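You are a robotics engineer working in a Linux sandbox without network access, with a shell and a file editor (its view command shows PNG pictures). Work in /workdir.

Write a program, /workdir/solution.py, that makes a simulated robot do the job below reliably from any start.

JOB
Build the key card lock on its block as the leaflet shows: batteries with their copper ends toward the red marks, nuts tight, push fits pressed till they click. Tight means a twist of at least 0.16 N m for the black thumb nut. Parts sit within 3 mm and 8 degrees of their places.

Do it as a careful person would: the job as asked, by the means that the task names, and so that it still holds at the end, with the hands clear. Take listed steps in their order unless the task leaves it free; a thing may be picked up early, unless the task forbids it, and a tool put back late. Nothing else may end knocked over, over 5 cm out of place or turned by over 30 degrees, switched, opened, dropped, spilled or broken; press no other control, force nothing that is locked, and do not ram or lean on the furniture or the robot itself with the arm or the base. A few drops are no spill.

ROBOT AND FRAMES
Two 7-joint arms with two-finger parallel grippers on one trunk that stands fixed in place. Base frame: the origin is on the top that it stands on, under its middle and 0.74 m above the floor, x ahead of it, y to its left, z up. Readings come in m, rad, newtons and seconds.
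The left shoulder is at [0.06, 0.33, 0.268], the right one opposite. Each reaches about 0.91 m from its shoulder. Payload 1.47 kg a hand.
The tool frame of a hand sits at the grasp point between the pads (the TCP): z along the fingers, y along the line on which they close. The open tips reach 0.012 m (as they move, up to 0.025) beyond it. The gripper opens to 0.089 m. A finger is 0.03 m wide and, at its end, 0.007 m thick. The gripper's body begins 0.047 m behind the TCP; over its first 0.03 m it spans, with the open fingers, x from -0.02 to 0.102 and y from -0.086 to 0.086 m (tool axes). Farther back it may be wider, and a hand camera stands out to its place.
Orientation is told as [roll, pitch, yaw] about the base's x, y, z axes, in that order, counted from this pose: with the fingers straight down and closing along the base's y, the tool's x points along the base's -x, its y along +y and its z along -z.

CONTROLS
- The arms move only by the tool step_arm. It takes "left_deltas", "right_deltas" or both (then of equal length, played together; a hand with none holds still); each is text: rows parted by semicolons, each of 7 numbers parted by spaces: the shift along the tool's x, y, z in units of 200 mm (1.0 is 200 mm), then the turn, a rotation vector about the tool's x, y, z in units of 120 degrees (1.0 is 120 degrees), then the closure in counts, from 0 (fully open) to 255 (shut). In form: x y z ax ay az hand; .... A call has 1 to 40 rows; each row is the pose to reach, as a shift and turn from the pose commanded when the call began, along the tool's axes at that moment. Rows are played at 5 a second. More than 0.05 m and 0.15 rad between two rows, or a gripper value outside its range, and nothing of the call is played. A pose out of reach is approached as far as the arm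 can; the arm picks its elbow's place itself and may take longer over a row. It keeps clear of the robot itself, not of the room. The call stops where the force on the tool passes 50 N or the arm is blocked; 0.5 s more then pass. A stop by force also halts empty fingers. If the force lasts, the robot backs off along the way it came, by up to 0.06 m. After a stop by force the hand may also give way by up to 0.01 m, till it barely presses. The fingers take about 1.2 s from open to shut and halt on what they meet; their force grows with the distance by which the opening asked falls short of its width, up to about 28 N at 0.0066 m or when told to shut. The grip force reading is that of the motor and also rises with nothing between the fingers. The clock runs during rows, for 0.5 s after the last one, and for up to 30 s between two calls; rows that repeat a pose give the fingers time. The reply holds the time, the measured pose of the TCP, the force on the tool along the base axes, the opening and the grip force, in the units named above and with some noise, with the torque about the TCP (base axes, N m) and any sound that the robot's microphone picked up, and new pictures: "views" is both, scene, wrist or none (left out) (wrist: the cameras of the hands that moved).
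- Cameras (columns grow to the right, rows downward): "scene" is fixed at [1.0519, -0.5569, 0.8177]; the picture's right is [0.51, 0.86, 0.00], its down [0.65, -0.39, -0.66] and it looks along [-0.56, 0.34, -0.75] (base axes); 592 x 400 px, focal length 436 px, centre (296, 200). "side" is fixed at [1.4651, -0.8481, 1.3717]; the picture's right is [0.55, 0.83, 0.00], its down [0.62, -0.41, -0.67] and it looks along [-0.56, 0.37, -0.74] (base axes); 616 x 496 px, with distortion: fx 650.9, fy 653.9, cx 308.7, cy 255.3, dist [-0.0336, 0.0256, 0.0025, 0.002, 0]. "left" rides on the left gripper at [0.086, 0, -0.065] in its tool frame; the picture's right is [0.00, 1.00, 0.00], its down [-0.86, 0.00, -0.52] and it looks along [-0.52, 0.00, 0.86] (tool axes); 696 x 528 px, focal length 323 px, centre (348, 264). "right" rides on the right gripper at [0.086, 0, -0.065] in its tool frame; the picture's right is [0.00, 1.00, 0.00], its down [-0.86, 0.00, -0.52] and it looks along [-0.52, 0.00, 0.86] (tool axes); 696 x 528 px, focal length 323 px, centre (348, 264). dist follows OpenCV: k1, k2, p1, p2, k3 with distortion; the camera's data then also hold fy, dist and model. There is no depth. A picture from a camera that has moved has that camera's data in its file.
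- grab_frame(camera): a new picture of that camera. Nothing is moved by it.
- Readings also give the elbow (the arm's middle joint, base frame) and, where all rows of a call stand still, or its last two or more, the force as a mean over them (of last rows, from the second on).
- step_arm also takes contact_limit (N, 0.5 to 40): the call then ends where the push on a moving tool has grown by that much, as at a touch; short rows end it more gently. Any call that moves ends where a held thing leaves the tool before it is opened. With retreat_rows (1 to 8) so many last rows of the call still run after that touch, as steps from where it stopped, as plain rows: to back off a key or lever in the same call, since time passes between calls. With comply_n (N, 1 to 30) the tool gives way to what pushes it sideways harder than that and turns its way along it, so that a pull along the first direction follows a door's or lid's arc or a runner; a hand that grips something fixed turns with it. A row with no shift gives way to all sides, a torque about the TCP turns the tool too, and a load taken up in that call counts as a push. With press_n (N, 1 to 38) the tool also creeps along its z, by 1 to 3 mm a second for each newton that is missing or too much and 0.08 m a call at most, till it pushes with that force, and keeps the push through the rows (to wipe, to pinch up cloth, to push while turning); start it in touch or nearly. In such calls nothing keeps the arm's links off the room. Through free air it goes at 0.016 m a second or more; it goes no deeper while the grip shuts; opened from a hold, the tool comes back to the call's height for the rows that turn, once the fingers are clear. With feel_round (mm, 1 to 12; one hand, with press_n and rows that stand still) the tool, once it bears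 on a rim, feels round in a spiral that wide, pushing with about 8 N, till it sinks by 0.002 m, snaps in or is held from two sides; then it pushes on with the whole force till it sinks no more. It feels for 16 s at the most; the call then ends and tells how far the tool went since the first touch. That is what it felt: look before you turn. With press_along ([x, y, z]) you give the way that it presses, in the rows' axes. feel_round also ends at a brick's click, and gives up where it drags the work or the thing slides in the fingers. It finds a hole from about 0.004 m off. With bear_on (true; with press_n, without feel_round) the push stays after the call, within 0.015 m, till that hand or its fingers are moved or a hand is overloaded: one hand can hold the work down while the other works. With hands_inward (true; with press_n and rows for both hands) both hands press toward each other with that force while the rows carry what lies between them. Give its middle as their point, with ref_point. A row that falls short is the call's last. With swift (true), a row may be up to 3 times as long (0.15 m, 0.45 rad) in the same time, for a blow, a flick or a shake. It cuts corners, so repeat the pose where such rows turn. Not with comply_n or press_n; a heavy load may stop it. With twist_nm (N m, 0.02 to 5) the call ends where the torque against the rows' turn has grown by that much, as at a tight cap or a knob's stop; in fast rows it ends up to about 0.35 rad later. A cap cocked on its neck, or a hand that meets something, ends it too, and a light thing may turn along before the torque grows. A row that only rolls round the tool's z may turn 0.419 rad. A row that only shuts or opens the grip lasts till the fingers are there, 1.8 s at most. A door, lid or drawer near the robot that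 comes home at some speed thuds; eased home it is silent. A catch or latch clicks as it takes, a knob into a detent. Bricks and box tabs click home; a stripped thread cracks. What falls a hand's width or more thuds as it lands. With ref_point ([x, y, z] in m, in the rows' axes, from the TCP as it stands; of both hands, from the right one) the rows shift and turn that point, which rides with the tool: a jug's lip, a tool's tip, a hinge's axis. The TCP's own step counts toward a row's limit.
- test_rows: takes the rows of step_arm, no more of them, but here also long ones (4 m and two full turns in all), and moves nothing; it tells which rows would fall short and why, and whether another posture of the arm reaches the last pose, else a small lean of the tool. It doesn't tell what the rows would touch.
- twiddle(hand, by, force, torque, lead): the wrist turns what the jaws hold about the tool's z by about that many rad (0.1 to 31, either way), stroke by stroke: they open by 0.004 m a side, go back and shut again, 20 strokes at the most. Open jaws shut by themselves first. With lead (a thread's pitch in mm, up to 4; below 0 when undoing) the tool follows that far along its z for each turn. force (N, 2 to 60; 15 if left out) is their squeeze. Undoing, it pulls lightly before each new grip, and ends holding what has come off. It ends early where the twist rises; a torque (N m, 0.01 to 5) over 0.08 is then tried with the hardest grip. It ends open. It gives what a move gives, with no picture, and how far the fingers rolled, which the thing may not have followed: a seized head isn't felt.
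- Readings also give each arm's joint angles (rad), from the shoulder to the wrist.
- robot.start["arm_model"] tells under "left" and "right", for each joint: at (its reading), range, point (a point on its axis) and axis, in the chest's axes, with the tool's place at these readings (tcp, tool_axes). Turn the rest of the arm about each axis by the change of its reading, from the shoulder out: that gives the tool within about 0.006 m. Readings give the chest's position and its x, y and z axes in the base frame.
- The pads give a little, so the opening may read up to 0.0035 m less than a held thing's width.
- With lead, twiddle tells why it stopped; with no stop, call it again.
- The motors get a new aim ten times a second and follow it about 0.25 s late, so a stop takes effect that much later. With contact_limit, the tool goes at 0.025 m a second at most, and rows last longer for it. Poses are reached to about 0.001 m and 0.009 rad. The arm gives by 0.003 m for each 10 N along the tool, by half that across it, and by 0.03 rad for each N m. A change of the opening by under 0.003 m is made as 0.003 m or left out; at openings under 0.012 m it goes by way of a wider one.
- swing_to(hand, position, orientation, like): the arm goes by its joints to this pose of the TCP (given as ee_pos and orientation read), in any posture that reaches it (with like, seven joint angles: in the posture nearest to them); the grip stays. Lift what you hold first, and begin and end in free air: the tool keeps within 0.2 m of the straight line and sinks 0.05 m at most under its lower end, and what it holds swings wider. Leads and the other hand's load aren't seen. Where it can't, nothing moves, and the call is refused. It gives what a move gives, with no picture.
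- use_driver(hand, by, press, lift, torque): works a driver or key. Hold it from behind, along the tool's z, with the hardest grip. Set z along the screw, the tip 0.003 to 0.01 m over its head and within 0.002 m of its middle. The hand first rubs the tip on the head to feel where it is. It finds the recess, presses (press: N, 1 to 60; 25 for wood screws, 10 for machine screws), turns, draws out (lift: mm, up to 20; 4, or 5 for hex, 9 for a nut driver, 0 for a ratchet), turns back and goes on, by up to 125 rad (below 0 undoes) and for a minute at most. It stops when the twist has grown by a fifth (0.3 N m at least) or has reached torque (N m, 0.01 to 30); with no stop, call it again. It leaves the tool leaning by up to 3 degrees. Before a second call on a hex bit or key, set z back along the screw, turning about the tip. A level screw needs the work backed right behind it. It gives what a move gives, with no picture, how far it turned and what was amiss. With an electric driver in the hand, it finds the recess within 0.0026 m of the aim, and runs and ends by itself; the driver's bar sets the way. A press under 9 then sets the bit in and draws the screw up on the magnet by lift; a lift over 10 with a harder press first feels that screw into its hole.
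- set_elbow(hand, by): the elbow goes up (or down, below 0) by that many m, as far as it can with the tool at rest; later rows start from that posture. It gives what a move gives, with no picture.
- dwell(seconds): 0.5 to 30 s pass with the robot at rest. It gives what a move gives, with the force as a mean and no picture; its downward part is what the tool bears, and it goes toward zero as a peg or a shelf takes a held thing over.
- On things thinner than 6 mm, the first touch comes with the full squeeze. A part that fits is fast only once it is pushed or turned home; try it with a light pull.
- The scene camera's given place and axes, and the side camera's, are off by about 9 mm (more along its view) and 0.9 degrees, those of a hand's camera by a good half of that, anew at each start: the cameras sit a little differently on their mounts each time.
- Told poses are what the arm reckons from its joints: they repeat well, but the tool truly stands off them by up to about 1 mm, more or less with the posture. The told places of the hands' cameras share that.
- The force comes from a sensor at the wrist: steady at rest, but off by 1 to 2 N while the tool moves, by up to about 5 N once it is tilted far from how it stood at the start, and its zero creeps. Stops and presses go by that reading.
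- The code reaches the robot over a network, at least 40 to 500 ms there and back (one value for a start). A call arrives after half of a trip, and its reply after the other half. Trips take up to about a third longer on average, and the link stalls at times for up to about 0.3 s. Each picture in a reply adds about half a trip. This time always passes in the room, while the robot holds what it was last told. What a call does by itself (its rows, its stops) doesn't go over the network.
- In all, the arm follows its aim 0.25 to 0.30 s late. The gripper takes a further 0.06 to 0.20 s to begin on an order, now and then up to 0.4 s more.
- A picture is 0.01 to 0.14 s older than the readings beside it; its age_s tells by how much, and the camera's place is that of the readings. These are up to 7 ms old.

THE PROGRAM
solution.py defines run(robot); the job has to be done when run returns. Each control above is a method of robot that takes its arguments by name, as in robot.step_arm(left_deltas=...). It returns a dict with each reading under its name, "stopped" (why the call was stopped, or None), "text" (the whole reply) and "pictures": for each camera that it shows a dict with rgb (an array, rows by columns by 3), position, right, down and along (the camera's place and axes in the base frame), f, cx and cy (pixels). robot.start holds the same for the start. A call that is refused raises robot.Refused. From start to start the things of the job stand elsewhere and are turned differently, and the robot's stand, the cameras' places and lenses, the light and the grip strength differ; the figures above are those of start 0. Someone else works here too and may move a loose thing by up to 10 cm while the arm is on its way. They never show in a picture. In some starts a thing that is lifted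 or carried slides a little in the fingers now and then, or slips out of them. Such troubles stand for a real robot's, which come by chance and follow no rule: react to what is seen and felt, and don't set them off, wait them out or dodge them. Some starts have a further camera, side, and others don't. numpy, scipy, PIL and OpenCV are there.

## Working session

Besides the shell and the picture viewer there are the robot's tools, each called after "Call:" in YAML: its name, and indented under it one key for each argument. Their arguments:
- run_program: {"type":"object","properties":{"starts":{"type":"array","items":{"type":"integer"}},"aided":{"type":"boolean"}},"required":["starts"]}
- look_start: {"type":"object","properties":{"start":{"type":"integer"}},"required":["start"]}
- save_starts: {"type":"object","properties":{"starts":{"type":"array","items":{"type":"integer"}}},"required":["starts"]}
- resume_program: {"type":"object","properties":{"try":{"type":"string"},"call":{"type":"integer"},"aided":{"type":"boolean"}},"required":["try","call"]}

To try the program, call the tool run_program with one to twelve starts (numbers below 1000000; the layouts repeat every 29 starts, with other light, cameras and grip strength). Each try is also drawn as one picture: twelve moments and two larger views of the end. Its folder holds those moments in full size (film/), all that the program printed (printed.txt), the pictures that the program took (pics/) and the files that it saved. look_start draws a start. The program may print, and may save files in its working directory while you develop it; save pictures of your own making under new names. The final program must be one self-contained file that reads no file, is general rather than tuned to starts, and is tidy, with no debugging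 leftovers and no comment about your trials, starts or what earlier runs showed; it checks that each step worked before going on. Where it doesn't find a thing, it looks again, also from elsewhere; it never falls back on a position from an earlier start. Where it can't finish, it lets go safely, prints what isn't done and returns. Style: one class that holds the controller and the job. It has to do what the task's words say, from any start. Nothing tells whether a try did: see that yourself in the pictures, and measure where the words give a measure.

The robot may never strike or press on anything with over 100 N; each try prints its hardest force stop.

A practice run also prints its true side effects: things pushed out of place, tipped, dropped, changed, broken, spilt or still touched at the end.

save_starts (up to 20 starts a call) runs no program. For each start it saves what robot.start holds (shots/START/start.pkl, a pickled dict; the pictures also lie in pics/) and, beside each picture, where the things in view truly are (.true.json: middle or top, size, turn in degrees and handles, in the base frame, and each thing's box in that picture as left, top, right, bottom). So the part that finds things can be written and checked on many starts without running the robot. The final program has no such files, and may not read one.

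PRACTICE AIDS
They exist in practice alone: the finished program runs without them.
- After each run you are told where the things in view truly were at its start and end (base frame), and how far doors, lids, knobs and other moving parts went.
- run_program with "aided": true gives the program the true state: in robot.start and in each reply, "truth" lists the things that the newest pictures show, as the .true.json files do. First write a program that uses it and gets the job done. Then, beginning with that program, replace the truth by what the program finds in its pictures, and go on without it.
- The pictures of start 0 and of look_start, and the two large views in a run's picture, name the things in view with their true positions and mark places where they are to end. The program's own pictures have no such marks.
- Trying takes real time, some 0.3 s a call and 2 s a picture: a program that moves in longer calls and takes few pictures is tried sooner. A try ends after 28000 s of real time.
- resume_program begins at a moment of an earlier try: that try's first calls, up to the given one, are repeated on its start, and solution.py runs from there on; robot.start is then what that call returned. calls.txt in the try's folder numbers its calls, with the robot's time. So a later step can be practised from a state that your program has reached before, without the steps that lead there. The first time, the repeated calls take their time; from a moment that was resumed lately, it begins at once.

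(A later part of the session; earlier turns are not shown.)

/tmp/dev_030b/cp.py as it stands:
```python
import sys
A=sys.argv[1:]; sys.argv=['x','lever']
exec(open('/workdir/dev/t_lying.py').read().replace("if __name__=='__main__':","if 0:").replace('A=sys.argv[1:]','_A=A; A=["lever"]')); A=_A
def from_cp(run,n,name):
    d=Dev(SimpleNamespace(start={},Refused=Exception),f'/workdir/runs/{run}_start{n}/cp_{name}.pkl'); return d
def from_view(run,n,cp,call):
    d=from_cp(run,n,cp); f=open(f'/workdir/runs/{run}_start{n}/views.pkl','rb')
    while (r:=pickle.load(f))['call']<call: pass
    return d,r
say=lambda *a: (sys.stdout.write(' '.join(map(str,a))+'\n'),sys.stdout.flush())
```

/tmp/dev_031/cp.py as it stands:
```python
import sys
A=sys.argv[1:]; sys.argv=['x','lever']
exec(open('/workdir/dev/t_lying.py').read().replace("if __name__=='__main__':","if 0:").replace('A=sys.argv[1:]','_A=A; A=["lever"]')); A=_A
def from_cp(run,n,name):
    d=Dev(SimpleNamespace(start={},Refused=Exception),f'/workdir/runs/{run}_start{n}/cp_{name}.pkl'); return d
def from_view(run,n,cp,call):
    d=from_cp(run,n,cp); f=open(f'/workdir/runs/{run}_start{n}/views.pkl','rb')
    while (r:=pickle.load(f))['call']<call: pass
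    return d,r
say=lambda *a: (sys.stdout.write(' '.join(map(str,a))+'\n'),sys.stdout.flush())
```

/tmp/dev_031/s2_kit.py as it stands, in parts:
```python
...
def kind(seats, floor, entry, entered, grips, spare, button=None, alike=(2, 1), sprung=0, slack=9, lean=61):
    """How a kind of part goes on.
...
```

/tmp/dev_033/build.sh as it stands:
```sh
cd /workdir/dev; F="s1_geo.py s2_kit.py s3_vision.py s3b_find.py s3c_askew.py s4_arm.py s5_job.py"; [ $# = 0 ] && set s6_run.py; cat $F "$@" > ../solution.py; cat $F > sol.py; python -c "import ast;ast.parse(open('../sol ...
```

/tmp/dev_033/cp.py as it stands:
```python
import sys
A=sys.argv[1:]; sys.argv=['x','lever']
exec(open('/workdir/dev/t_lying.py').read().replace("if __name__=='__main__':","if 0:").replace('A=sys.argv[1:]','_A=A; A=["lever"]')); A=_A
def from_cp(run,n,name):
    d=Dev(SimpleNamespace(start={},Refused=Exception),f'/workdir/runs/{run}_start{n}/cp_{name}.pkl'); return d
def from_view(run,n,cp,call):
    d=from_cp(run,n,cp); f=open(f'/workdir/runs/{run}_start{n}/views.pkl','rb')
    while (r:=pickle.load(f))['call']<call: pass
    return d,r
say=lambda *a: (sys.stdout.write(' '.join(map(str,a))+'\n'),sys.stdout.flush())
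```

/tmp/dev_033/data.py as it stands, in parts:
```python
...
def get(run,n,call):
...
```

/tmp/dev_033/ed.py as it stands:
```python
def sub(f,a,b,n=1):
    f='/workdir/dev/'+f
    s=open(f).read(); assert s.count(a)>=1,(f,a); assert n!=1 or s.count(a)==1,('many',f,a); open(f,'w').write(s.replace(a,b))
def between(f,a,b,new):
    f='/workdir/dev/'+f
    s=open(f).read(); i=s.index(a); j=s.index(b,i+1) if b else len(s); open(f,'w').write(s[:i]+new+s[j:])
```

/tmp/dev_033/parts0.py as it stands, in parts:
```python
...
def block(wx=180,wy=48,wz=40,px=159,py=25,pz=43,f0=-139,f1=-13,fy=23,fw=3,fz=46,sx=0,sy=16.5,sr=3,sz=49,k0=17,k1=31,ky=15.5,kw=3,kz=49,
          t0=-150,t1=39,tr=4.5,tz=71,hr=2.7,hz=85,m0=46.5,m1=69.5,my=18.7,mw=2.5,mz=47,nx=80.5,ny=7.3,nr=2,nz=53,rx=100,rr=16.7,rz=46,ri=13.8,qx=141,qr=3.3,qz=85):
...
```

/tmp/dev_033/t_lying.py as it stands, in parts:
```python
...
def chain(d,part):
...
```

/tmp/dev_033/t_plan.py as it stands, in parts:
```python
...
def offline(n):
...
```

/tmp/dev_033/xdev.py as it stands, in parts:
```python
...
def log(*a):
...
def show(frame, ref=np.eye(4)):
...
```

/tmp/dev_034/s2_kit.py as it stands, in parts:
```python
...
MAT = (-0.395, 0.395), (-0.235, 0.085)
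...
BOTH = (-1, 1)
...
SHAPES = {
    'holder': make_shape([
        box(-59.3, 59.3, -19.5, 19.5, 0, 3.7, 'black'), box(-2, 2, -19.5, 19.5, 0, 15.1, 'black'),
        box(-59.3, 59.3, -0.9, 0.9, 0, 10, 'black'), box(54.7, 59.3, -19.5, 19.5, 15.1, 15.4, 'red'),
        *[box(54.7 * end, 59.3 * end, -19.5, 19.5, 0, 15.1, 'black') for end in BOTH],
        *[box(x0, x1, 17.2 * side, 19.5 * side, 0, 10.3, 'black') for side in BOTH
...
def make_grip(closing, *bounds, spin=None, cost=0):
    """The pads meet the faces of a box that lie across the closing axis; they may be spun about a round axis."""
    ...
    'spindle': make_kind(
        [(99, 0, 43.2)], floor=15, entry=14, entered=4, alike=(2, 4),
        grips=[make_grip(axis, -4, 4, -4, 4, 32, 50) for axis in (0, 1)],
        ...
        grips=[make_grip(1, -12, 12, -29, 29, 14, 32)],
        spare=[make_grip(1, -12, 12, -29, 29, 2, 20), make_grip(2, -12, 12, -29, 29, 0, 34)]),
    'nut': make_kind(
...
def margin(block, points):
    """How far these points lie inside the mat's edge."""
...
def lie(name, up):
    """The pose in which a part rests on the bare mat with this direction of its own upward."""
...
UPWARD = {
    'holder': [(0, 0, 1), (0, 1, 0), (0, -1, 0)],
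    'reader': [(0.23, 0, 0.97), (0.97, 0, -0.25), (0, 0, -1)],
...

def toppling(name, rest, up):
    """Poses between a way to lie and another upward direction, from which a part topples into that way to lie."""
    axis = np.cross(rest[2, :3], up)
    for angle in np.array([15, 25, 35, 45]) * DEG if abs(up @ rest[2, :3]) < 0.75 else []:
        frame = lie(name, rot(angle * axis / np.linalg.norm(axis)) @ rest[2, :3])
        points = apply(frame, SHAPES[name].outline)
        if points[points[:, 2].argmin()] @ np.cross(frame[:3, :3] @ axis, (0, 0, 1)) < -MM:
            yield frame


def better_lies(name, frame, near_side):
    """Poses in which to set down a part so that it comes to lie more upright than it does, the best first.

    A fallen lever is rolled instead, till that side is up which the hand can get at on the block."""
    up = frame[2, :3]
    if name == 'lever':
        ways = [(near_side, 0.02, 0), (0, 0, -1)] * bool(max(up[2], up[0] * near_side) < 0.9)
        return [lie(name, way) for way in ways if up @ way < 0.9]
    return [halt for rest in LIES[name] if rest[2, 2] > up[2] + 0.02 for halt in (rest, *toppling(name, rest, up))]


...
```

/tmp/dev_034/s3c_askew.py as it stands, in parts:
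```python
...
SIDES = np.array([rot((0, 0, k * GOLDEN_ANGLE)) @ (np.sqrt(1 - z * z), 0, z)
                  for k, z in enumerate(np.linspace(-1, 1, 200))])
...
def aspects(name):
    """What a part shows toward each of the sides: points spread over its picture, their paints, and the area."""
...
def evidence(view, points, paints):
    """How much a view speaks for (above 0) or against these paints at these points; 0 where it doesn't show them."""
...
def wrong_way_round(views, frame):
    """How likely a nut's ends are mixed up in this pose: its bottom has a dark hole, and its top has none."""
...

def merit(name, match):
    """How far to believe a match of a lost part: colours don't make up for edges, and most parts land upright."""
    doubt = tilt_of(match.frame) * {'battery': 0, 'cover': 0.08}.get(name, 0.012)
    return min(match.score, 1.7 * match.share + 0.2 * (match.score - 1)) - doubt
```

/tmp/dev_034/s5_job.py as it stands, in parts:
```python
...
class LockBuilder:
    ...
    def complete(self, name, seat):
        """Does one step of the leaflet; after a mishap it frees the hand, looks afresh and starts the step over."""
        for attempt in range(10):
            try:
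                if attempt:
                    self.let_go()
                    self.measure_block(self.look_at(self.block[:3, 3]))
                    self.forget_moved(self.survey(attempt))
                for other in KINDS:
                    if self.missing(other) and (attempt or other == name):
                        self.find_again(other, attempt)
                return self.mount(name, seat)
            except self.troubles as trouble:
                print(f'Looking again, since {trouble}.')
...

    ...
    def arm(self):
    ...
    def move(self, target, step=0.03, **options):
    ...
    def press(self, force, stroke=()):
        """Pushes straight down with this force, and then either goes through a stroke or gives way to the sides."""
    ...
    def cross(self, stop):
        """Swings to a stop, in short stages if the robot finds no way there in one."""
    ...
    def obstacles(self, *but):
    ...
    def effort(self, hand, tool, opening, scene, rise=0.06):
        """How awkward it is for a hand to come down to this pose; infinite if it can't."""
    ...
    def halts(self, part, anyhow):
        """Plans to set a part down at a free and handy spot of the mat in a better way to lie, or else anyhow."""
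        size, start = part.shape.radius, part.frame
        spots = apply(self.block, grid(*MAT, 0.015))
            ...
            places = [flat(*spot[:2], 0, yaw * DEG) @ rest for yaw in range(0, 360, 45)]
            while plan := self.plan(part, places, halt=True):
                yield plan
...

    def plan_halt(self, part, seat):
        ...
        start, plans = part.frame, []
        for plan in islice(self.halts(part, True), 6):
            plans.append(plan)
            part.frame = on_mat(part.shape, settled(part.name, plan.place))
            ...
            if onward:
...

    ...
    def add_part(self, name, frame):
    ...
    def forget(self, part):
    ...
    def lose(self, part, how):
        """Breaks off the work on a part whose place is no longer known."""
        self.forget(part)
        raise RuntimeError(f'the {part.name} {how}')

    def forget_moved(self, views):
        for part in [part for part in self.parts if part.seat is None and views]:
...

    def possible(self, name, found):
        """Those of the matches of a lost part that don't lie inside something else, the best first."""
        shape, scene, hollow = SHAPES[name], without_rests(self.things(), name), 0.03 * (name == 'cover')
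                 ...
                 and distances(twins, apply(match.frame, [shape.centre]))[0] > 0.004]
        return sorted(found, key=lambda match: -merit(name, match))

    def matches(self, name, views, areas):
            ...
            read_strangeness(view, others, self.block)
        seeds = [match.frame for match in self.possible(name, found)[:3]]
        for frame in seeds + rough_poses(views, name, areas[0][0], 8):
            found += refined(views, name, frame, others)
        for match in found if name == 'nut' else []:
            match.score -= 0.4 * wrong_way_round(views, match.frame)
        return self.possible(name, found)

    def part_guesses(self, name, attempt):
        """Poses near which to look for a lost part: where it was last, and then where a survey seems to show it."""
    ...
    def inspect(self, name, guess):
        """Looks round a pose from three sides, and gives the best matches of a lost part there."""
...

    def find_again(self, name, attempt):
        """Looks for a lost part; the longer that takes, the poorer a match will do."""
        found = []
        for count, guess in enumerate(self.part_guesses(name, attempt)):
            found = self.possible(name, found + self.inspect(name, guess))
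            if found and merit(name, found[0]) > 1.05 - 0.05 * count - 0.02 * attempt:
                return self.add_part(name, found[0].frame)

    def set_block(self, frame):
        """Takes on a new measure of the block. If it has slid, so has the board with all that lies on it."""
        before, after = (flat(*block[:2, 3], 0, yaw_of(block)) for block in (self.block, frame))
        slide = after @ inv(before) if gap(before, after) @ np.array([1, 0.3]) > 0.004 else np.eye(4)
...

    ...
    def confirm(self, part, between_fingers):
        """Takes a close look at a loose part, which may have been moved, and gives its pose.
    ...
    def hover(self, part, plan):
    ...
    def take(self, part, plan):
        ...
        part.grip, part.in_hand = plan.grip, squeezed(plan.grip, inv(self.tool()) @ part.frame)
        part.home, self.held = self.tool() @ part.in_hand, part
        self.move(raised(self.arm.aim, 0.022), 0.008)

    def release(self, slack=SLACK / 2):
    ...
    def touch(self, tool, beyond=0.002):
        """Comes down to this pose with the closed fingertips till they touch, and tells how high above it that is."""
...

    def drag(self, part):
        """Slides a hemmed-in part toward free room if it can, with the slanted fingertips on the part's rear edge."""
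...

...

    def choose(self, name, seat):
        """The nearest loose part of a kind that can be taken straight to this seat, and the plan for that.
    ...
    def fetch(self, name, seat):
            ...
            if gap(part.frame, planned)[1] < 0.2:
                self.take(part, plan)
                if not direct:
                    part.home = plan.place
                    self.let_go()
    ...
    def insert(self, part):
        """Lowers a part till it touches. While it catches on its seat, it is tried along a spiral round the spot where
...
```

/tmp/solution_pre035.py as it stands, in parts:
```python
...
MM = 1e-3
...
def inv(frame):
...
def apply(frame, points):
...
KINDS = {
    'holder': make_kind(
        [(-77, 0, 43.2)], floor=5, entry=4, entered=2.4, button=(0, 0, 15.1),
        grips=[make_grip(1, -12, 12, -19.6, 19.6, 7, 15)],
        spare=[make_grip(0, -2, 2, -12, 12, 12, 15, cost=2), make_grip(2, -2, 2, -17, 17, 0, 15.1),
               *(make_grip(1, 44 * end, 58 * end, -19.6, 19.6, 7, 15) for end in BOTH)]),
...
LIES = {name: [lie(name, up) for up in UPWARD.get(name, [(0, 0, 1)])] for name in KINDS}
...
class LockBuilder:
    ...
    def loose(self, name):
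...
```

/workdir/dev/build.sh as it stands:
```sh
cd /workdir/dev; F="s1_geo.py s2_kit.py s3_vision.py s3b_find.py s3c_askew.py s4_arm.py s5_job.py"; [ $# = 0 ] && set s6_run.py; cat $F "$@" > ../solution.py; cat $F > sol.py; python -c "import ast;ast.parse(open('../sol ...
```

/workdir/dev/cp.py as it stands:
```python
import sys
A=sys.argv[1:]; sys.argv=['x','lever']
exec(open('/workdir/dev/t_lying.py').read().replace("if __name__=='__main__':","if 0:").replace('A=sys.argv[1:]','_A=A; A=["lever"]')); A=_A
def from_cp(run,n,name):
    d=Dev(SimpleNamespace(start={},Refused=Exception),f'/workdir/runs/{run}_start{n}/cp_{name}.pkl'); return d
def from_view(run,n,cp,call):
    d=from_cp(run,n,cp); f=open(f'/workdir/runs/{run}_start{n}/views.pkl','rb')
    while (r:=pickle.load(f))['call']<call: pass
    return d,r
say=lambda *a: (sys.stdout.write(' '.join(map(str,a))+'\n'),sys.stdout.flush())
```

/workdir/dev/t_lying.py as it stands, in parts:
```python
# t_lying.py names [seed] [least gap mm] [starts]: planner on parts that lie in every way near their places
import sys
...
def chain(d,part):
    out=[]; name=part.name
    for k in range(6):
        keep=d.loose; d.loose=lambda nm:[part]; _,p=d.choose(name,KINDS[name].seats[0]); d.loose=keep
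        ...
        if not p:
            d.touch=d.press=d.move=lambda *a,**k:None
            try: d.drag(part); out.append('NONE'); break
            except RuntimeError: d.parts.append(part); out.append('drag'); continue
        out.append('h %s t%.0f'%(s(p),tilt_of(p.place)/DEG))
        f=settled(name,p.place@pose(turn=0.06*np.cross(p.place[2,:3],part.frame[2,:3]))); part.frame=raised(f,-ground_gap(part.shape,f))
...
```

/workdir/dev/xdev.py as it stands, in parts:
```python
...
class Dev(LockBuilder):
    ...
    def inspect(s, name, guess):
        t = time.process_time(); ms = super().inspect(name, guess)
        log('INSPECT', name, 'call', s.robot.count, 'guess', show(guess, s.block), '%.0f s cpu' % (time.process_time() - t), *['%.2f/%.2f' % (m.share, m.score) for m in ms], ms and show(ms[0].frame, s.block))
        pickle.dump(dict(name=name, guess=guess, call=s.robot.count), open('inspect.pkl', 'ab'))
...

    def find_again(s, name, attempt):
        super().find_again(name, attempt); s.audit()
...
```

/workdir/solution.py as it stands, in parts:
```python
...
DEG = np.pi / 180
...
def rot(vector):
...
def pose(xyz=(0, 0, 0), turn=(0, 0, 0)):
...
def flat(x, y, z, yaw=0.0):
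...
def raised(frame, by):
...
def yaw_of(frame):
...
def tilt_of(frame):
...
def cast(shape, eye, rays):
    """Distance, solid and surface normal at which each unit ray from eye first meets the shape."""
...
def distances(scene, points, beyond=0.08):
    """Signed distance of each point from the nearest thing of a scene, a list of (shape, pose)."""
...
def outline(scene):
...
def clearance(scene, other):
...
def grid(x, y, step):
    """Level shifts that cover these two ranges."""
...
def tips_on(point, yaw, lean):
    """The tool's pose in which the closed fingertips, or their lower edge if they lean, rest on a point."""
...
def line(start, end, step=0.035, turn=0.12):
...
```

View /workdir/start0/pics/000_scene.png

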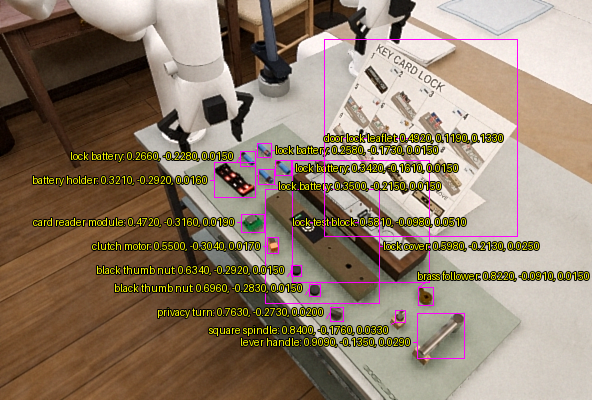

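```bash
cd /workdir && cat > /tmp/lay.py <<'E'
exec(open('/workdir/dev/cp.py').read())
d=offline(0)
for p in d.parts:
    o=apply(inv(d.block)@p.frame,p.shape.outline)/MM
    say(p.name,o.min(0).round(),o.max(0).round())
E
python3 /tmp/lay.py; grep -h -A12 "CHECKPOINT.*cover" runs/033_start201/dev.txt | cut -c1-200 | head -30; grep -n "cover" runs/034_start186/dev.txt | cut -c1-220 | head -20; cat dev/t_askew.py
```

```text
follower [221. -41.  -0.] [258. -16.  13.]
spindle [ 237. -122.    0.] [ 254. -105.   50.]
cover [-161. -145.    0.] [163. -87.  35.]
holder [-345. -180.    0.] [-224. -132.   15.]
battery [-355.  -36.    0.] [-307.  -22.   14.]
battery [-268.  -36.    0.] [-221.  -22.   14.]
battery [-353.  -92.    0.] [-305.  -78.   14.]
battery [-270.  -91.    0.] [-222.  -77.   14.]
reader [-156. -222.    2.] [-120. -180.   21.]
motor [ -77. -213.    0.] [ -42. -187.   18.]
nut [  14. -211.    0.] [  37. -188.   14.]
nut [  77. -210.    0.] [  99. -188.   14.]
lever [ 308. -142.    0.] [332. -23.  42.]
turn [ 143. -211.    0.] [ 169. -186.   22.]
CHECKPOINT 536_cover call 536
PLAN cover right cost 0.01 lean 0/0 x-axis [ 1.  0. -0.] tip [-0.  0. 11.] slack 18 0.1 s at 925 s
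    confirm (-0.61 0.13 0.00 | 0.00 0.00 0.01)
    TRUE cover off by [ 0.3  0.4 -0.3] yaw 0 tilt 0
    confirm (-0.36 -0.17 0.00 | 0.00 0.00 0.01)
    taken w 58.0 27.5 q [ 0.08  0.59  0.02  1.72 -0.02  0.83 -0.01]
    HELD line_up cover off by [ 0.4 -0.1  0.5] yaw -0 tilt 0
    549 measure_held cover moved (0.01 0.00 -0.03 | -0.00 -0.42 0.04) share 0.83 at (0.59 -110.76 107.62 | -0.40 -0.47 0.09)
    549 measure_block block moved (-0.40 -0.13 -0.03 | -0.02 -0.00 0.11) share 0.71 at (587.12 -146.07 7.97 | -0.02 -0.01 5.09)
    [552 step_arm] stopped in row 17 (right hand): TOUCH
    touch (0.57 0.33 -0.17 | 0.02 -0.30 -0.14) F [ 0.8  0.  -3.5] M [0.   0.11 0.  ] w 58.0
    556 measure_block block moved (0.15 -0.23 0.07 | -0.00 -0.09 -0.17) share 0.86 at (587.29 -146.29 8.07 | -0.00 -0.09 4.92)
    556 measure_seated cover moved (0.57 0.28 -0.00 | 0.00 0.00 -0.02) share 0.78 at (0.57 0.28 40.00 | 0.00 0.00 -0.02)
37:DRAG cover (0.74 -117.00 0.08 | -0.00 0.01 0.04)
41:    FORGET cover
42:TROUBLE the cover had to be slid clear at call 146 tool (7.31 -106.32 77.38 | 139.56 80.38 -36.91) q [ 0.17  0.5  -0.01  1.8  -0.39  1.24 -0.61]
43:    UNKNOWN cover [  -1.85 -124.03   17.08] yaw 0 tilt 0 size [0.324, 0.058, 0.034]
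44:Looking again, since the cover had to be slid clear.
46:INSPECT cover call 186 guess (-11.55 -137.55 0.35 | -0.00 -0.00 0.05) 27 s cpu 0.80/1.35 0.80/1.34 0.80/1.34 (-2.59 -122.93 0.35 | -0.00 -0.00 -0.13)
47:    TRUE cover off by [ 0.4 -0.9 -0.3] yaw 0 tilt 0
57:DRAG cover (-2.59 -122.93 0.35 | -0.00 -0.00 -0.13)
61:    FORGET cover
62:TROUBLE the cover had to be slid clear at call 192 tool (29.32 -104.46 77.35 | 161.15 42.84 -43.47) q [ 0.09  0.69 -0.01  1.47 -0.17  1.48 -0.3 ]
63:    UNKNOWN cover [  -2.17 -123.78   17.35] yaw 0 tilt 0 size [0.324, 0.058, 0.034]
64:Looking again, since the cover had to be slid clear.
66:INSPECT cover call 236 guess (-23.17 -135.06 0.23 | -0.01 -0.00 -0.16) 28 s cpu 0.83/1.39 0.83/1.39 0.83/1.39 (-2.35 -123.40 0.23 | -0.01 -0.00 -0.18)
67:    TRUE cover off by [ 0.4 -0.6 -0.3] yaw 0 tilt 0
77:DRAG cover (-2.35 -123.40 0.23 | -0.01 -0.00 -0.18)
81:    FORGET cover
82:TROUBLE the cover had to be slid clear at call 242 tool (29.40 -105.07 76.93 | 161.23 42.70 -43.19) q [ 0.09  0.68 -0.01  1.48 -0.18  1.47 -0.3 ]
83:    UNKNOWN cover [  -1.92 -123.97   17.23] yaw 0 tilt 0 size [0.324, 0.058, 0.034]
84:Looking again, since the cover had to be slid clear.
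86:INSPECT cover call 282 guess (-23.15 -135.03 0.21 | -0.01 -0.00 -0.19) 28 s cpu 0.84/1.40 0.84/1.39 0.84/1.39 (-2.26 -122.99 0.21 | -0.01 -0.00 -0.17)
# t_askew.py k n [names]: offline test of search_askew on recorded inspections (cases k, k+n, ...)
import sys; A=sys.argv[1:]
exec(open('/workdir/dev/data.py').read())
def cases():
    for d in sorted(glob.glob('/workdir/runs/0[2-9][0-9]_*/inspect.pkl')):
        d=d[:-12]; run,n=d.split('/')[-1].split('_start'); R=records(d,'views'); seen=[]
        if int(run)<24: continue
        for i in records(d,'inspect'):
            rs=[r for r in R if r['call']<=i['call']][-3:]; name=i['name']; sh=SHAPES[name]; g=apply(i['guess'],sh.centre); ps=load_parts(rs[-1])
            ts=[t for r in rs for t in things_of(r['truth']) if TRUE_NAMES.get(t['name'])==name and np.abs(t['centre']-g)[:2].max()<0.1 and not any(p.name==name and np.linalg.norm(apply(p.frame,sh.centre)-t['centre'])<0.006 for p in ps)]
            if ts and all(r['who']=='look_at' for r in rs) and sum(m==name for m,_ in seen)<2 and not any(m==name and np.linalg.norm(np.subtract(c,ts[-1]['centre']))<0.006 for m,c in seen):
                seen.append((name,ts[-1]['centre'])); yield run,n,name,rs,g,ts[-1]
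if __name__=='__main__':
  for k,(run,n,name,rs,g,t) in enumerate(cases()):
    if k%int(A[1])!=int(A[0]) or (A[2:] and name not in A[2:] and str(k) not in A[2:]): continue
    views=[vw(run,n,r) for r in rs]; r=rs[-1]; scene=scene_of(r,load_parts(r)); sh=SHAPES[name]; t0=time.process_time()
    d=LockBuilder.__new__(LockBuilder); d.block,d.parts,d.rests,d.arms=r['block'],load_parts(r),[(RESTS[a],f) for a,f in r['rests']],{}
    it=iter(views); d.look_at=lambda *a:[next(it)]; keep=d.matches; ms=[]
    d.matches=lambda *a:ms.extend(keep(*a)) or ms
    d.inspect(name,pose(g-sh.centre))
    def err(m): return np.linalg.norm(apply(m.frame,sh.centre)-t['centre'])/MM
    def ok(m): return err(m)<3.2 and (name=='battery' or abs(tilt_of(m.frame)/DEG-t['tilt'])<10)
    o=list(range(len(ms)))
    f=lambda j:'#%d %.2f/%.2f e%.0f t%.0f'%(j,ms[j].share,ms[j].score,err(ms[j]),tilt_of(ms[j].frame)/DEG)
    good=[j for j in o if ok(ms[j])]; bad=[j for j in o if not ok(ms[j])]
    if good and good[0]==o[0]: print(k,name[:4],'t%d'%t['tilt'],'OK %.2f>%.2f'%(merit(name,ms[0]),merit(name,ms[bad[0]]) if bad else 0),*([f(bad[0])] if bad and merit(name,ms[0])-merit(name,ms[bad[0]])<0.06 else []),flush=True)
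    else: print(k,n,name,'t%d'%t['tilt'],'BAD',o and f(o[0]),'| good',good and f(good[0]),flush=True)
```

```bash
cd /workdir && cat > /tmp/e1.py <<'E'
import sys; sys.path.insert(0,'/workdir/dev')
from ed import *
# acceptance
between('s3c_askew.py','def merit(name, match):',None,'''def showing(views, name, frame):
    """How much the views speak for a part in this pose, on average over its picture."""
    (points, paints, _), middle = aspects(name), apply(frame, SHAPES[name].centre)
    sides = [((view.camera[:3, 3] - middle) @ frame[:3, :3] @ SIDES.T).argmax() for view in views]
    return np.mean([evidence(view, middle + points[k] @ frame[:3, :3].T, paints[k]) for view, k in zip(views, sides)])


def merit(views, name, match):
    """How far to believe a match of a lost part.

    Colours don't make up for edges, most parts land upright, and it has to show more than the known things explain."""
    score = match.score - (0.4 * wrong_way_round(views, match.frame) if name == 'nut' else 0)
    doubt = tilt_of(match.frame) * {'battery': 0, 'cover': 0.08}.get(name, 0.012)
    doubt += 5 * np.clip(0.09 - showing(views, name, match.frame), 0, 0.1)
    return min(score, 1.7 * match.share + 0.2 * (score - 1)) - doubt


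''')
sub('s5_job.py','''    def possible(self, name, found):
        """Those of the matches of a lost part that don't lie inside something else, the best first."""''','''    def possible(self, views, name, found):
        """Those of the matches of a lost part that don't lie inside something else, the best first."""''')
sub('s5_job.py','''        return sorted(found, key=lambda match: -merit(name, match))
''','''        for match in found:
            match.merit = merit(views, name, match)
        return sorted(found, key=lambda match: -match.merit)
''')
sub('s5_job.py','self.possible(name, found)[:3]]','self.possible(views, name, found)[:3]]')
sub('s5_job.py','''        for match in found if name == 'nut' else []:
            match.score -= 0.4 * wrong_way_round(views, match.frame)
        return self.possible(name, found)
''','''        return self.possible(views, name, found)
''')
between('s5_job.py','    def find_again(self','    def set_block','''    def find_again(self, name, attempt):
        """Looks for a lost part; the longer that takes, the poorer a match will do."""
        best = SimpleNamespace(merit=-np.inf)
        for count, guess in enumerate(self.part_guesses(name, attempt)):
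            best = max([best, *self.inspect(name, guess)], key=lambda match: match.merit)
            if best.merit > 1.05 - 0.1 * count - 0.02 * attempt:
                break
        if best.merit > 0.6 - 0.02 * attempt:
            self.add_part(name, rolled_flat(best.frame) if name == 'spindle' else best.frame)

''')
sub('s2_kit.py','''def toppling(name, rest, up):''','''def rolled_flat(frame):
    """The pose of a spindle once the fingers, if it lies, have rolled it on its collar till a flat is up."""
    return frame @ flat(0, 0, 0, np.arctan2(frame[2, 1], frame[2, 0]) * (abs(frame[2, 2]) < 0.7))


def toppling(name, rest, up):''')
sub('s2_kit.py',"entered=4, alike=(2, 4),","entered=4, alike=(2, 4), lean=76,")
sub('s2_kit.py',"'holder': [(0, 0, 1), (0, 1, 0), (0, -1, 0)],","'holder': [(0, 0, 1), (0, 1, 0), (0, -1, 0), (0, 0, -1)],")
sub('s2_kit.py',"""        spare=[make_grip(1, -12, 12, -29, 29, 2, 20), make_grip(2, -12, 12, -29, 29, 0, 34)]),""",
"""        spare=[make_grip(1, -12, 12, -29, 29, 2, 20), make_grip(2, -12, 12, -29, 29, 0, 34),
               *(make_grip(1, x - 12, x + 12, -29, 29, 14, 32, cost=abs(x) / 20) for x in (-60, -25, 25, 60))]),""")
sub('s5_job.py','for attempt in range(10):','for attempt in range(14):')
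sub('s5_job.py','''                self.forget(part)

    def find_parts''','''                self.forget(part)
                self.cramped.clear()

    def find_parts''')
between('s5_job.py','        size, start = part.shape.radius, part.frame','            while plan :=','''        scene, start, spots = self.obstacles(part), part.frame, apply(self.block, grid(*MAT, 0.015))
        room = np.minimum(distances(scene, spots, part.shape.radius + 0.07), margin(self.block, spots))
        reach = np.min([np.linalg.norm((spots - arm.points[0])[:, :2], axis=1) for arm in self.arms.values()], axis=0)
        spot = spots[np.argmax(room - 0.3 * np.maximum(0.07, np.abs(reach - 0.45)))]
        near_side = np.sign(apply(inv(self.block), self.arm.points[0])[0] - 0.1)
        for rest in better_lies(part.name, start, near_side) + [lie(part.name, start[2, :3])] * anyhow:
            places = [flat(*spot[:2], 0, yaw_of(self.block) + yaw * DEG) @ rest for yaw in range(0, 360, 45)]
            places = [place for place in places if clearance(scene, [(part.shape, place)]) > 0.003]
''')
between('s5_job.py','    def drag(self, part):','    def choose(self','''    def ways_out(self, part, shunned, longest):
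        """Free level shifts that take a part away from the shunned things, with the room gained, the best first."""
        scene, middle, ways = self.obstacles(part), apply(part.frame, part.shape.centre), []

        def room(things, by):
            return min(clearance(things, [(part.shape, pose(by) @ part.frame)]), margin(self.block, middle + by))

        for yaw in yaw_of(part.frame) + np.arange(0, 360, 30) * DEG:
            shifts = np.outer(np.arange(0, longest, 0.004), (np.cos(yaw), np.sin(yaw), 0))
            free = np.diff([min(0.003, room(scene, shift)) for shift in shifts], prepend=-1) > -0.1 * MM
            rooms = [room(shunned, shift) for shift in shifts[np.minimum.accumulate(free)]]
            ways.append((max(rooms) - rooms[0], shifts[np.argmax(rooms)]))
        return sorted((way for way in ways if way[0] > 0.003), key=lambda way: -way[0])

    def drag(self, part):
        """Slides a hemmed-in part toward free room if it can, with the slanted fingertips on the part's rear edge.

        They would slip along an edge that isn't square to their way."""
        scene, middle, options = self.obstacles(part), apply(part.frame, part.shape.centre), []
        top, own = outline([(part.shape, part.frame)])[:, 2].max(), inv(part.frame)
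        for (gain, shift), aside in product(self.ways_out(part, scene, 0.025), (0, -0.1, 0.1)):
            yaw = np.arctan2(shift[1], shift[0])
            way, across, _ = rot((0, 0, yaw)).T
            behind = middle + across * aside * part.shape.radius - way
            (depth,), _, (normal,) = cast(part.shape, apply(own, behind), [way] @ part.frame[:3, :3])
            for lean, side in product((30 * DEG, 21 * DEG), BOTH):
                point = (behind + (min(1, depth) - 0.0065 * lean) * way) * (1, 1, 0) + (0, 0, top - MM)
                tool = tips_on(point, yaw + np.pi * (side > 0), side * lean)
                cost = max(self.effort(self.hand, end, 0, scene) for end in (raised(tool, 0.003), pose(shift) @ tool))
                cost += 10 * (abs(aside) - lean + abs(normal @ own[:3, :3] @ across)) - 300 * gain
                options.append((cost, tool, pose(shift)))
        cost, tool, shift = min(options, key=lambda option: option[0], default=(np.inf, None, None))
        if cost < np.inf:
            self.touch(tool, 0.008)
            self.press(8, line(self.arm.aim, shift @ self.arm.aim, 0.002))
            self.move(raised(self.arm.aim, 0.02), 0.005)
            part.frame = shift @ part.frame
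            self.lose(part, 'had to be slid clear')

    def shunt(self, part, shunned):
        """Grips a part and slides it away from these things, if it can."""
        for _, shift in self.ways_out(part, shunned, 0.05)[:3]:
            plan = self.plan(part, [pose(shift) @ part.frame], halt=True)
            if plan:
                self.hover(part, plan)
                part.frame = self.confirm(part, False)
                self.take(part, plan)
                self.move(raised(plan.place, MM) @ inv(part.in_hand), 0.004, contact_limit=8)
                self.release(part.kind.slack)
                raise RuntimeError(f'the {part.name} had to be slid aside')

    def make_room(self, part):
        """Slides a neighbour away from a hemmed-in part, or else the part itself toward free room."""
        self.cramped.discard(part.name)
        here = [(part.shape, part.frame)]
        for other in sorted(self.parts, key=lambda other: -other.shape.radius):
            if other is not part and other.seat is None and clearance(here, [(other.shape, other.frame)]) < 0.02:
                self.shunt(other, here)
        self.drag(part)

''')
sub('s5_job.py','''        part.home, self.held = self.tool() @ part.in_hand, part
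        self.move(raised(self.arm.aim, 0.022), 0.008)
''','''        part.home, self.held = self.tool() @ part.in_hand, part
''')
sub('s5_job.py','''                self.take(part, plan)
                if not direct:''','''                self.take(part, plan)
                self.move(raised(self.arm.aim, 0.022), 0.008)
                if not direct:''')
sub('t_askew.py','merit(name,ms[0])','ms[0].merit',2)
sub('t_askew.py','merit(name,ms[bad[0]])','ms[bad[0]].merit',2)
sub('xdev.py',"['%.2f/%.2f' % (m.share, m.score) for m in ms]","['%.2f/%.2f=%.2f' % (m.share, m.score, m.merit) for m in ms]")
sub('xdev.py','''    def find_again(s,''','''    def shunt(s, part, shunned):
        log('SHUNT', part.name, show(part.frame, s.block)); super().shunt(part, shunned)

    def find_again(s,''')
sub('t_lying.py','''            d.touch=d.press=d.move=lambda *a,**k:None
            try: d.drag(part); out.append('NONE'); break
            except RuntimeError: d.parts.append(part); out.append('drag'); continue
''','''            d.touch=d.press=d.move=d.hover=d.release=lambda *a,**k:None; d.confirm=lambda q,_:q.frame
            def take(q,pl): q.in_hand=inv(pl.grasp); out.append('shunt %s %s x%.0f'%(q.name,((pl.place-q.frame)[:3,3]@d.block[:3,:2]/MM).round(),pl.grasp[0,3]/MM)); q.frame=pl.place
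            d.take=take; f0=part.frame
            try: d.make_room(part); out.append('NONE'); break
            except RuntimeError as e:
                if 'clear' in str(e): d.parts.append(part); out.append('drag %s'%((part.frame-f0)[:3,3]@d.block[:3,:2]/MM).round())
                continue
''')
sub('t_lying.py','for k in range(6):','for k in range(8):')
E
python3 /tmp/e1.py && sh dev/build.sh && awk 'length>120' solution.py; ls runs/034_start18[2678]/cp_* runs/034_start195/cp_*
```

```text
runs/034_start182/cp_152_holder.pkl
runs/034_start182/cp_224_holder.pkl
runs/034_start182/cp_310_holder.pkl
runs/034_start182/cp_356_holder.pkl
runs/034_start182/cp_418_holder.pkl
runs/034_start182/cp_464_holder.pkl
runs/034_start182/cp_46_holder.pkl
runs/034_start182/cp_514_holder.pkl
runs/034_start182/cp_524_battery.pkl
runs/034_start182/cp_593_battery.pkl
runs/034_start182/cp_659_battery.pkl
runs/034_start182/cp_703_battery.pkl
runs/034_start182/cp_783_battery.pkl
runs/034_start182/cp_854_battery.pkl
runs/034_start182/cp_943_battery.pkl
runs/034_start186/cp_140_reader.pkl
runs/034_start186/cp_186_reader.pkl
runs/034_start186/cp_236_reader.pkl
runs/034_start186/cp_282_reader.pkl
runs/034_start186/cp_332_reader.pkl
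runs/034_start186/cp_378_reader.pkl
runs/034_start186/cp_428_reader.pkl
runs/034_start186/cp_438_motor.pkl
runs/034_start186/cp_46_reader.pkl
runs/034_start186/cp_498_motor.pkl
runs/034_start186/cp_544_motor.pkl
runs/034_start186/cp_660_motor.pkl
runs/034_start186/cp_744_motor.pkl
runs/034_start186/cp_860_motor.pkl
runs/034_start187/cp_1037_spindle.pkl
runs/034_start187/cp_104_reader.pkl
runs/034_start187/cp_159_reader.pkl
runs/034_start187/cp_183_motor.pkl
runs/034_start187/cp_241_motor.pkl
runs/034_start187/cp_287_motor.pkl
runs/034_start187/cp_337_motor.pkl
runs/034_start187/cp_383_motor.pkl
runs/034_start187/cp_433_motor.pkl
runs/034_start187/cp_46_reader.pkl
runs/034_start187/cp_479_motor.pkl
runs/034_start187/cp_529_motor.pkl
runs/034_start187/cp_552_follower.pkl
runs/034_start187/cp_621_follower.pkl
runs/034_start187/cp_676_follower.pkl
runs/034_start187/cp_696_spindle.pkl
runs/034_start187/cp_754_spindle.pkl
runs/034_start187/cp_809_spindle.pkl
runs/034_start187/cp_868_spindle.pkl
runs/034_start187/cp_923_spindle.pkl
runs/034_start187/cp_982_spindle.pkl
runs/034_start188/cp_104_reader.pkl
runs/034_start188/cp_150_reader.pkl
runs/034_start188/cp_200_reader.pkl
runs/034_start188/cp_314_reader.pkl
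runs/034_start188/cp_358_reader.pkl
runs/034_start188/cp_404_reader.pkl
runs/034_start188/cp_456_reader.pkl
runs/034_start188/cp_46_reader.pkl
runs/034_start188/cp_470_motor.pkl
runs/034_start188/cp_612_motor.pkl
runs/034_start188/cp_727_motor.pkl
runs/034_start188/cp_843_motor.pkl
runs/034_start195/cp_104_reader.pkl
runs/034_start195/cp_128_motor.pkl
runs/034_start195/cp_184_motor.pkl
runs/034_start195/cp_243_motor.pkl
runs/034_start195/cp_302_motor.pkl
runs/034_start195/cp_325_follower.pkl
runs/034_start195/cp_381_follower.pkl
runs/034_start195/cp_425_follower.pkl
runs/034_start195/cp_469_follower.pkl
runs/034_start195/cp_46_reader.pkl
runs/034_start195/cp_509_follower.pkl
runs/034_start195/cp_553_follower.pkl
runs/034_start195/cp_593_follower.pkl
runs/034_start195/cp_637_follower.pkl
runs/034_start195/cp_641_spindle.pkl
runs/034_start195/cp_745_spindle.pkl
runs/034_start195/cp_801_spindle.pkl
runs/034_start195/cp_860_spindle.pkl
runs/034_start195/cp_880_cover.pkl
runs/034_start195/cp_900_nut.pkl
runs/034_start195/cp_956_nut.pkl
```

```bash
cd /workdir && cat > dev/t_case.py <<'E'
# t_case.py RUN:START:checkpoint ...: planner chain from a checkpoint
exec(open('/workdir/dev/cp.py').read())
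for a in A:
    run,n,cp=a.split(':'); d=from_cp(run,n,cp); name=cp.split('_')[1]; t=time.process_time()
    if not d.loose(name): say(a,'missing'); continue
    p=d.loose(name)[-1]
    if name=='spindle': p.frame=rolled_flat(p.frame)
    say(a,(apply(inv(d.block)@p.frame,p.shape.centre)/MM).round(),'up',p.frame[2,:3].round(2),end:='',' > '.join(chain(d,p)),'%.0fs'%(time.process_time()-t))
E
export OMP_NUM_THREADS=1; python3 dev/t_case.py 034:182:152_holder 034:182:310_holder 034:186:140_reader 034:186:544_motor 034:187:241_motor 034:187:754_spindle > /tmp/o1.txt 2>&1 &
python3 dev/t_case.py 034:187:868_spindle 034:187:982_spindle 034:188:104_reader 034:188:200_reader 034:188:404_reader 034:195:381_follower 034:195:553_follower; wait; cat /tmp/o1.txt
```

```text
034:187:868_spindle [-51. -85.   9.] up [ 1. -0.  0.]  D r6 g1 15/75 1s
034:187:982_spindle [-50. -85.   9.] up [ 1.  0. -0.]  D r7 g1 15/75 1s
034:188:104_reader [-123. -161.   24.] up [-0.52  0.75 -0.41]  h r8 g3 53/53 t114 > shunt motor [-45.  17.] x3 > shunt nut [35.  6.] x0 > drag [ -9. -22.] > h r3 g0 22/53 t104 > h r3 g0 22/54 t28 > D r1 g0 6/7 201s
034:188:200_reader [-110. -162.   15.] up [-0.01  0.63 -0.78]  drag [10. -6.] > shunt motor [47.  7.] x-9 > drag [ -0. -12.] > drag [24. -1.] > drag [ -1. -24.] > drag [-4.  7.] > NONE 199s
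034:188:404_reader [-108. -162.   10.] up [ 0.  0. -1.]  h r5 g3 8/8 t180 > h r10 g3 15/61 t104 > h r5 g0 37/29 t38 > D r2 g0 13/0 33s
034:195:381_follower [242. -41.   6.] up [-0.  0.  1.]  D r2 g0 23/23 0s
034:195:553_follower [ 299. -106.    7.] up [0. 0. 1.]  shunt lever [ 38. -22.] x-11 > drag [23.  6.] > shunt lever [10. -6.] x-10 > NONE 72s
034:182:152_holder missing
034:182:310_holder [-143.  -69.   18.] up [ 0.01 -0.69 -0.73]  shunt cover [ 42. -24.] x0 > h r8 g2 47/7 t90 > h r5 g2 7/7 t90 > h r5 g2 7/7 t90 > h r5 g2 7/7 t90 > h r5 g2 7/7 t90 > h r5 g2 7/7 t90 > h r5 g2 7/7 t90 > LOOP 29s
034:186:140_reader [-91. -69.  17.] up [ 0.97  0.   -0.25]  shunt cover [ 20. -35.] x0 > h r4 g0 14/14 t104 > h r2 g0 44/22 t38 > D r1 g0 6/7 145s
034:186:544_motor [ -60. -201.    9.] up [-0.  0.  1.]  D r2 g0 8/8 0s
034:187:241_motor [ 15. -73.  17.] up [-0.01 -1.    0.04]  shunt cover [-20. -35.] x-25 > h r9 g2 28/35 t25 > D r1 g0 0/0 47s
034:187:754_spindle [155. -21.  52.] up [ 0.97  0.   -0.26]  h r1 g1 0/15 t90 > D r5 g1 15/75 3s
```

```bash
cd /workdir && export OMP_NUM_THREADS=1; cat > /tmp/h.py <<'E'
exec(open('/workdir/dev/cp.py').read())
for k in (1,2,3):
    say(k,[round(tilt_of(f)/DEG) for f in better_lies('holder',LIES['holder'][k],1)])
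for name in KINDS:
    for k,l in enumerate(LIES[name]): say(name,k,[round(tilt_of(f)/DEG) for f in better_lies(name,l,1)])
E
python3 /tmp/h.py; python3 dev/t_lying.py holder12 & python3 dev/t_lying.py holder3; wait
```

```text
1 [0, 15, 25, 35, 45]
2 [0, 15, 25, 35, 45]
3 [0, 90, 105, 90, 105]
holder 0 []
holder 1 [0, 15, 25, 35, 45]
holder 2 [0, 15, 25, 35, 45]
holder 3 [0, 90, 105, 90, 105]
battery 0 []
reader 0 []
reader 1 [13, 28, 38, 48, 58]
reader 2 [13, 104]
motor 0 []
motor 1 [0, 15, 25, 35]
motor 2 [0, 15, 25, 35]
motor 3 [0, 90, 105, 115, 125, 90, 105, 115, 125]
follower 0 []
follower 1 [0, 15, 25, 35, 45]
follower 2 [0, 90, 105]
spindle 0 []
spindle 1 [0]
cover 0 []
cover 1 [0, 15, 25, 35, 45]
cover 2 [0, 15, 25, 35, 45]
cover 3 [0, 90, 105, 115, 90, 105, 115]
nut 0 []
nut 1 [0, 15, 25, 35, 45]
nut 2 [0, 90, 105]
turn 0 []
turn 1 [0, 15, 25, 35]
lever 0 []
lever 1 []
lever 2 [90, 180]
lever 3 [90]
holder3 [0 r11 shunt cover [48.  0.] x0 > h r2 g0 0/0 t180 > h r1 g0 0/0 t180 > h r1 g0 0/0 t180 > h r1 g0 0/0 t180 > h r1 g0 0/0 t180 > h r1 g0 0/0 t180 > h r1 g0 0/0 t180 > LOOP 25s] [3 r42 h r3 g0 8/8 t180 > h r2 g0 0/0 t180 > h r2 g0 0/0 t180 > h r2 g0 0/0 t180 > h r2 g0 0/0 t180 > h r2 g0 0/0 t180 > h r2 g0 0/0 t180 > h r2 g0 0/0 t180 > LOOP 54s] [9 r80 NONE 1s] [22 r46 drag [-4. -1.] > NONE 2s]
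holder1 [0 r38 h r10 g1 52/13 t25 > D r1 g0 0/0 1s] [3 r44 h r11 g1 60/30 t0 > D r1 g0 0/0 1s] [9 r31 h l5 g2 22/22 t90 > h r12 g1 52/13 t25 > D l1 g0 0/0 4s] [22 r68 h l8 g2 30/52 t45 > shunt motor [-25. -21.] x0 > shunt nut [ 31. -18.] x-0 > h l7 g1 0/0 t0 > D l2 g0 0/0 104s]
holder2 [0 r30 h r10 g1 52/13 t25 > D r1 g0 0/0 1s] [3 r30 h r11 g1 60/30 t0 > D r1 g0 0/0 1s] [9 r40 h l10 g1 60/5 t25 > D l1 g0 0/0 1s] [22 r13 h l9 g2 45/60 t45 > shunt motor [-25. -21.] x0 > shunt nut [-12. -21.] x-0 > NONE 140s]
```

```bash
cd /workdir && cat > /tmp/e2.py <<'E'
import sys; sys.path.insert(0,'/workdir/dev')
from ed import *
between('s2_kit.py','def toppling(name, rest, up):','def better_lies','''def toppling(name, rest, up):
    """Poses between a way to lie and another upward direction, from which a part topples into that way to lie."""
    cos, axis = up @ rest[2, :3], np.cross(rest[2, :3], up)
    turns = [angle * axis / np.linalg.norm(axis) for angle in (15, 25, 35, 45) if abs(cos) < 0.75]
    for turn in turns + [np.array([0, angle, 0]) for angle in (60, -60, 75, -75) if cos <= -0.75]:
        frame = lie(name, rot(turn * DEG) @ rest[2, :3])
        points, axis = apply(frame, SHAPES[name].outline), frame[:3, :3] @ turn / np.linalg.norm(turn)
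        if points[points[:, 2].argmin()] @ np.cross(axis, (0, 0, 1)) < -MM:
            yield frame


''')
sub('s5_job.py','''        spot = spots[np.argmax(room - 0.3 * np.maximum(0.07, np.abs(reach - 0.45)))]
''','''        want = np.maximum(0, part.shape.radius + 0.02 - room)
        spot = spots[np.argmax(room - 3 * want - 0.3 * np.maximum(0.07, np.abs(reach - 0.45)))]
''')
sub('s5_job.py','''        for plan in islice(self.halts(part, True), 6):
''','''        if not self.plan(part, [raised(start, 0.03)], halt=True):
            return None
        for plan in islice(self.halts(part, True), 8):
''')
sub('s5_job.py','''        return sorted((way for way in ways if way[0] > 0.003), key=lambda way: -way[0])''',
'''        return sorted((way for way in ways if way[0] > 0.003), key=lambda way: 0.3 * np.linalg.norm(way[1]) - way[0])''')
E
python3 /tmp/e2.py && sh dev/build.sh && awk 'length>120' solution.py; export OMP_NUM_THREADS=1; python3 /tmp/h.py | grep -v '\[\]' | tail -n +4 | tr '\n' ';'; echo; (python3 dev/t_lying.py holder12; python3 dev/t_case.py 034:182:310_holder 034:186:140_reader 034:187:241_motor)  & python3 dev/t_lying.py holder3,reader2,motor3,cover3; wait
```

```text
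holder 1 [0, 15, 25, 35, 45];holder 2 [0, 15, 25, 35, 45];holder 3 [0, 60, 60, 75, 75, 90, 105, 90, 105];reader 1 [13, 28, 38, 48, 58];reader 2 [13, 73, 47, 62, 104];motor 1 [0, 15, 25, 35];motor 2 [0, 15, 25, 35];motor 3 [0, 90, 105, 115, 125, 90, 105, 115, 125];follower 1 [0, 15, 25, 35, 45];follower 2 [0, 60, 60, 75, 90, 105];spindle 1 [0];cover 1 [0, 15, 25, 35, 45];cover 2 [0, 15, 25, 35, 45];cover 3 [0, 60, 60, 75, 75, 90, 105, 115, 90, 105, 115];nut 1 [0, 15, 25, 35, 45];nut 2 [0, 90, 105];turn 1 [0, 15, 25, 35, 45];lever 2 [90, 180];lever 3 [90];
holder1 [0 r38 h r11 g1 60/30 t0 > D r1 g0 0/0 1s] [3 r44 h r11 g1 60/30 t0 > D r1 g0 0/0 1s] [9 r31 h l8 g2 22/49 t45 > D r3 g0 0/0 6s] [22 r68 h l10 g2 22/49 t45 > D l2 g0 8/8 7s]
holder2 [0 r30 h r11 g1 60/30 t0 > D r1 g0 0/0 2s] [3 r30 h r11 g1 60/30 t0 > D r1 g0 0/0 2s] [9 r40 h l11 g1 60/30 t0 > D r3 g0 0/0 2s] [22 r13 h l7 g2 22/49 t45 > D l1 g0 7/7 6s]
034:182:310_holder [-143.  -69.   18.] up [ 0.01 -0.69 -0.73]  shunt cover [  0. -24.] x0 > shunt battery [-32.  -0.] x-1 > drag [  0. -12.] > NONE 6s
034:186:140_reader [-91. -69.  17.] up [ 0.97  0.   -0.25]  shunt cover [ 20. -35.] x0 > h r5 g0 14/42 t48 > D r2 g0 6/7 36s
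034:187:241_motor [ 15. -73.  17.] up [-0.01 -1.    0.04]  shunt cover [-20. -35.] x-25 > h r9 g2 28/35 t25 > D r1 g0 0/0 17s
holder3 [0 r11 h r2 g0 0/0 t180 > h r2 g0 0/0 t180 > h r2 g0 0/0 t180 > h r2 g0 0/0 t180 > h r2 g0 0/0 t180 > h r2 g0 0/0 t180 > h r2 g0 0/0 t180 > h r2 g0 0/0 t180 > LOOP 92s] [3 r42 h r3 g0 8/8 t180 > h r2 g0 0/0 t180 > h r2 g0 0/0 t180 > h r2 g0 0/0 t180 > h r2 g0 0/0 t180 > h r2 g0 0/0 t180 > h r2 g0 0/0 t180 > h r2 g0 0/0 t180 > LOOP 88s] [9 r80 h r3 g0 0/0 t180 > h r3 g0 0/0 t180 > h r3 g0 0/0 t180 > h r3 g0 0/0 t180 > h r3 g0 0/0 t180 > h r3 g0 0/0 t180 > h r3 g0 0/0 t180 > h r3 g0 0/0 t180 > LOOP 96s] [22 r46 h l2 g0 8/8 t180 > h l2 g0 8/8 t180 > h l2 g0 8/8 t180 > h l2 g0 8/8 t180 > h l2 g0 8/8 t180 > h l2 g0 8/8 t180 > h l2 g0 8/8 t180 > h l2 g0 8/8 t180 > LOOP 75s]
reader2 [0 r39 h r3 g0 22/53 t104 > h r3 g0 22/54 t28 > D r2 g0 6/8 12s] [3 r27 h r3 g0 15/61 t104 > h r5 g0 59/32 t13 > D r1 g0 6/8 7s] [9 r21 h l3 g0 45/31 t104 > h l4 g0 37/39 t28 > D l2 g0 6/7 19s] [22 r52 h l3 g0 60/16 t104 > h l3 g0 7/49 t48 > D l2 g0 6/8 36s]
motor3 [0 r22 h r9 g1 60/15 t105 > h r5 g0 52/23 t15 > D r1 g0 0/0 4s] [3 r24 h r9 g1 17/60 t105 > h r4 g0 15/60 t15 > D r0 g0 0/0 4s] [9 r35 h r13 g1 17/60 t105 > h r8 g0 37/28 t25 > D l0 g0 0/0 13s] [22 r8 h l8 g1 60/15 t105 > h l4 g0 60/15 t15 > D l0 g0 0/0 10s]
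cover3 [0 r21 h l12 g1 45/60 t75 > D r0 g0 0/0 13s] [3 r8 h r12 g1 60/60 t60 > D r0 g0 0/0 2s] [9 r30 h r12 g1 60/60 t60 > D l0 g0 0/0 2s] [22 r11 h l15 g3 45/60 t75 > D l0 g0 0/0 4s]
```

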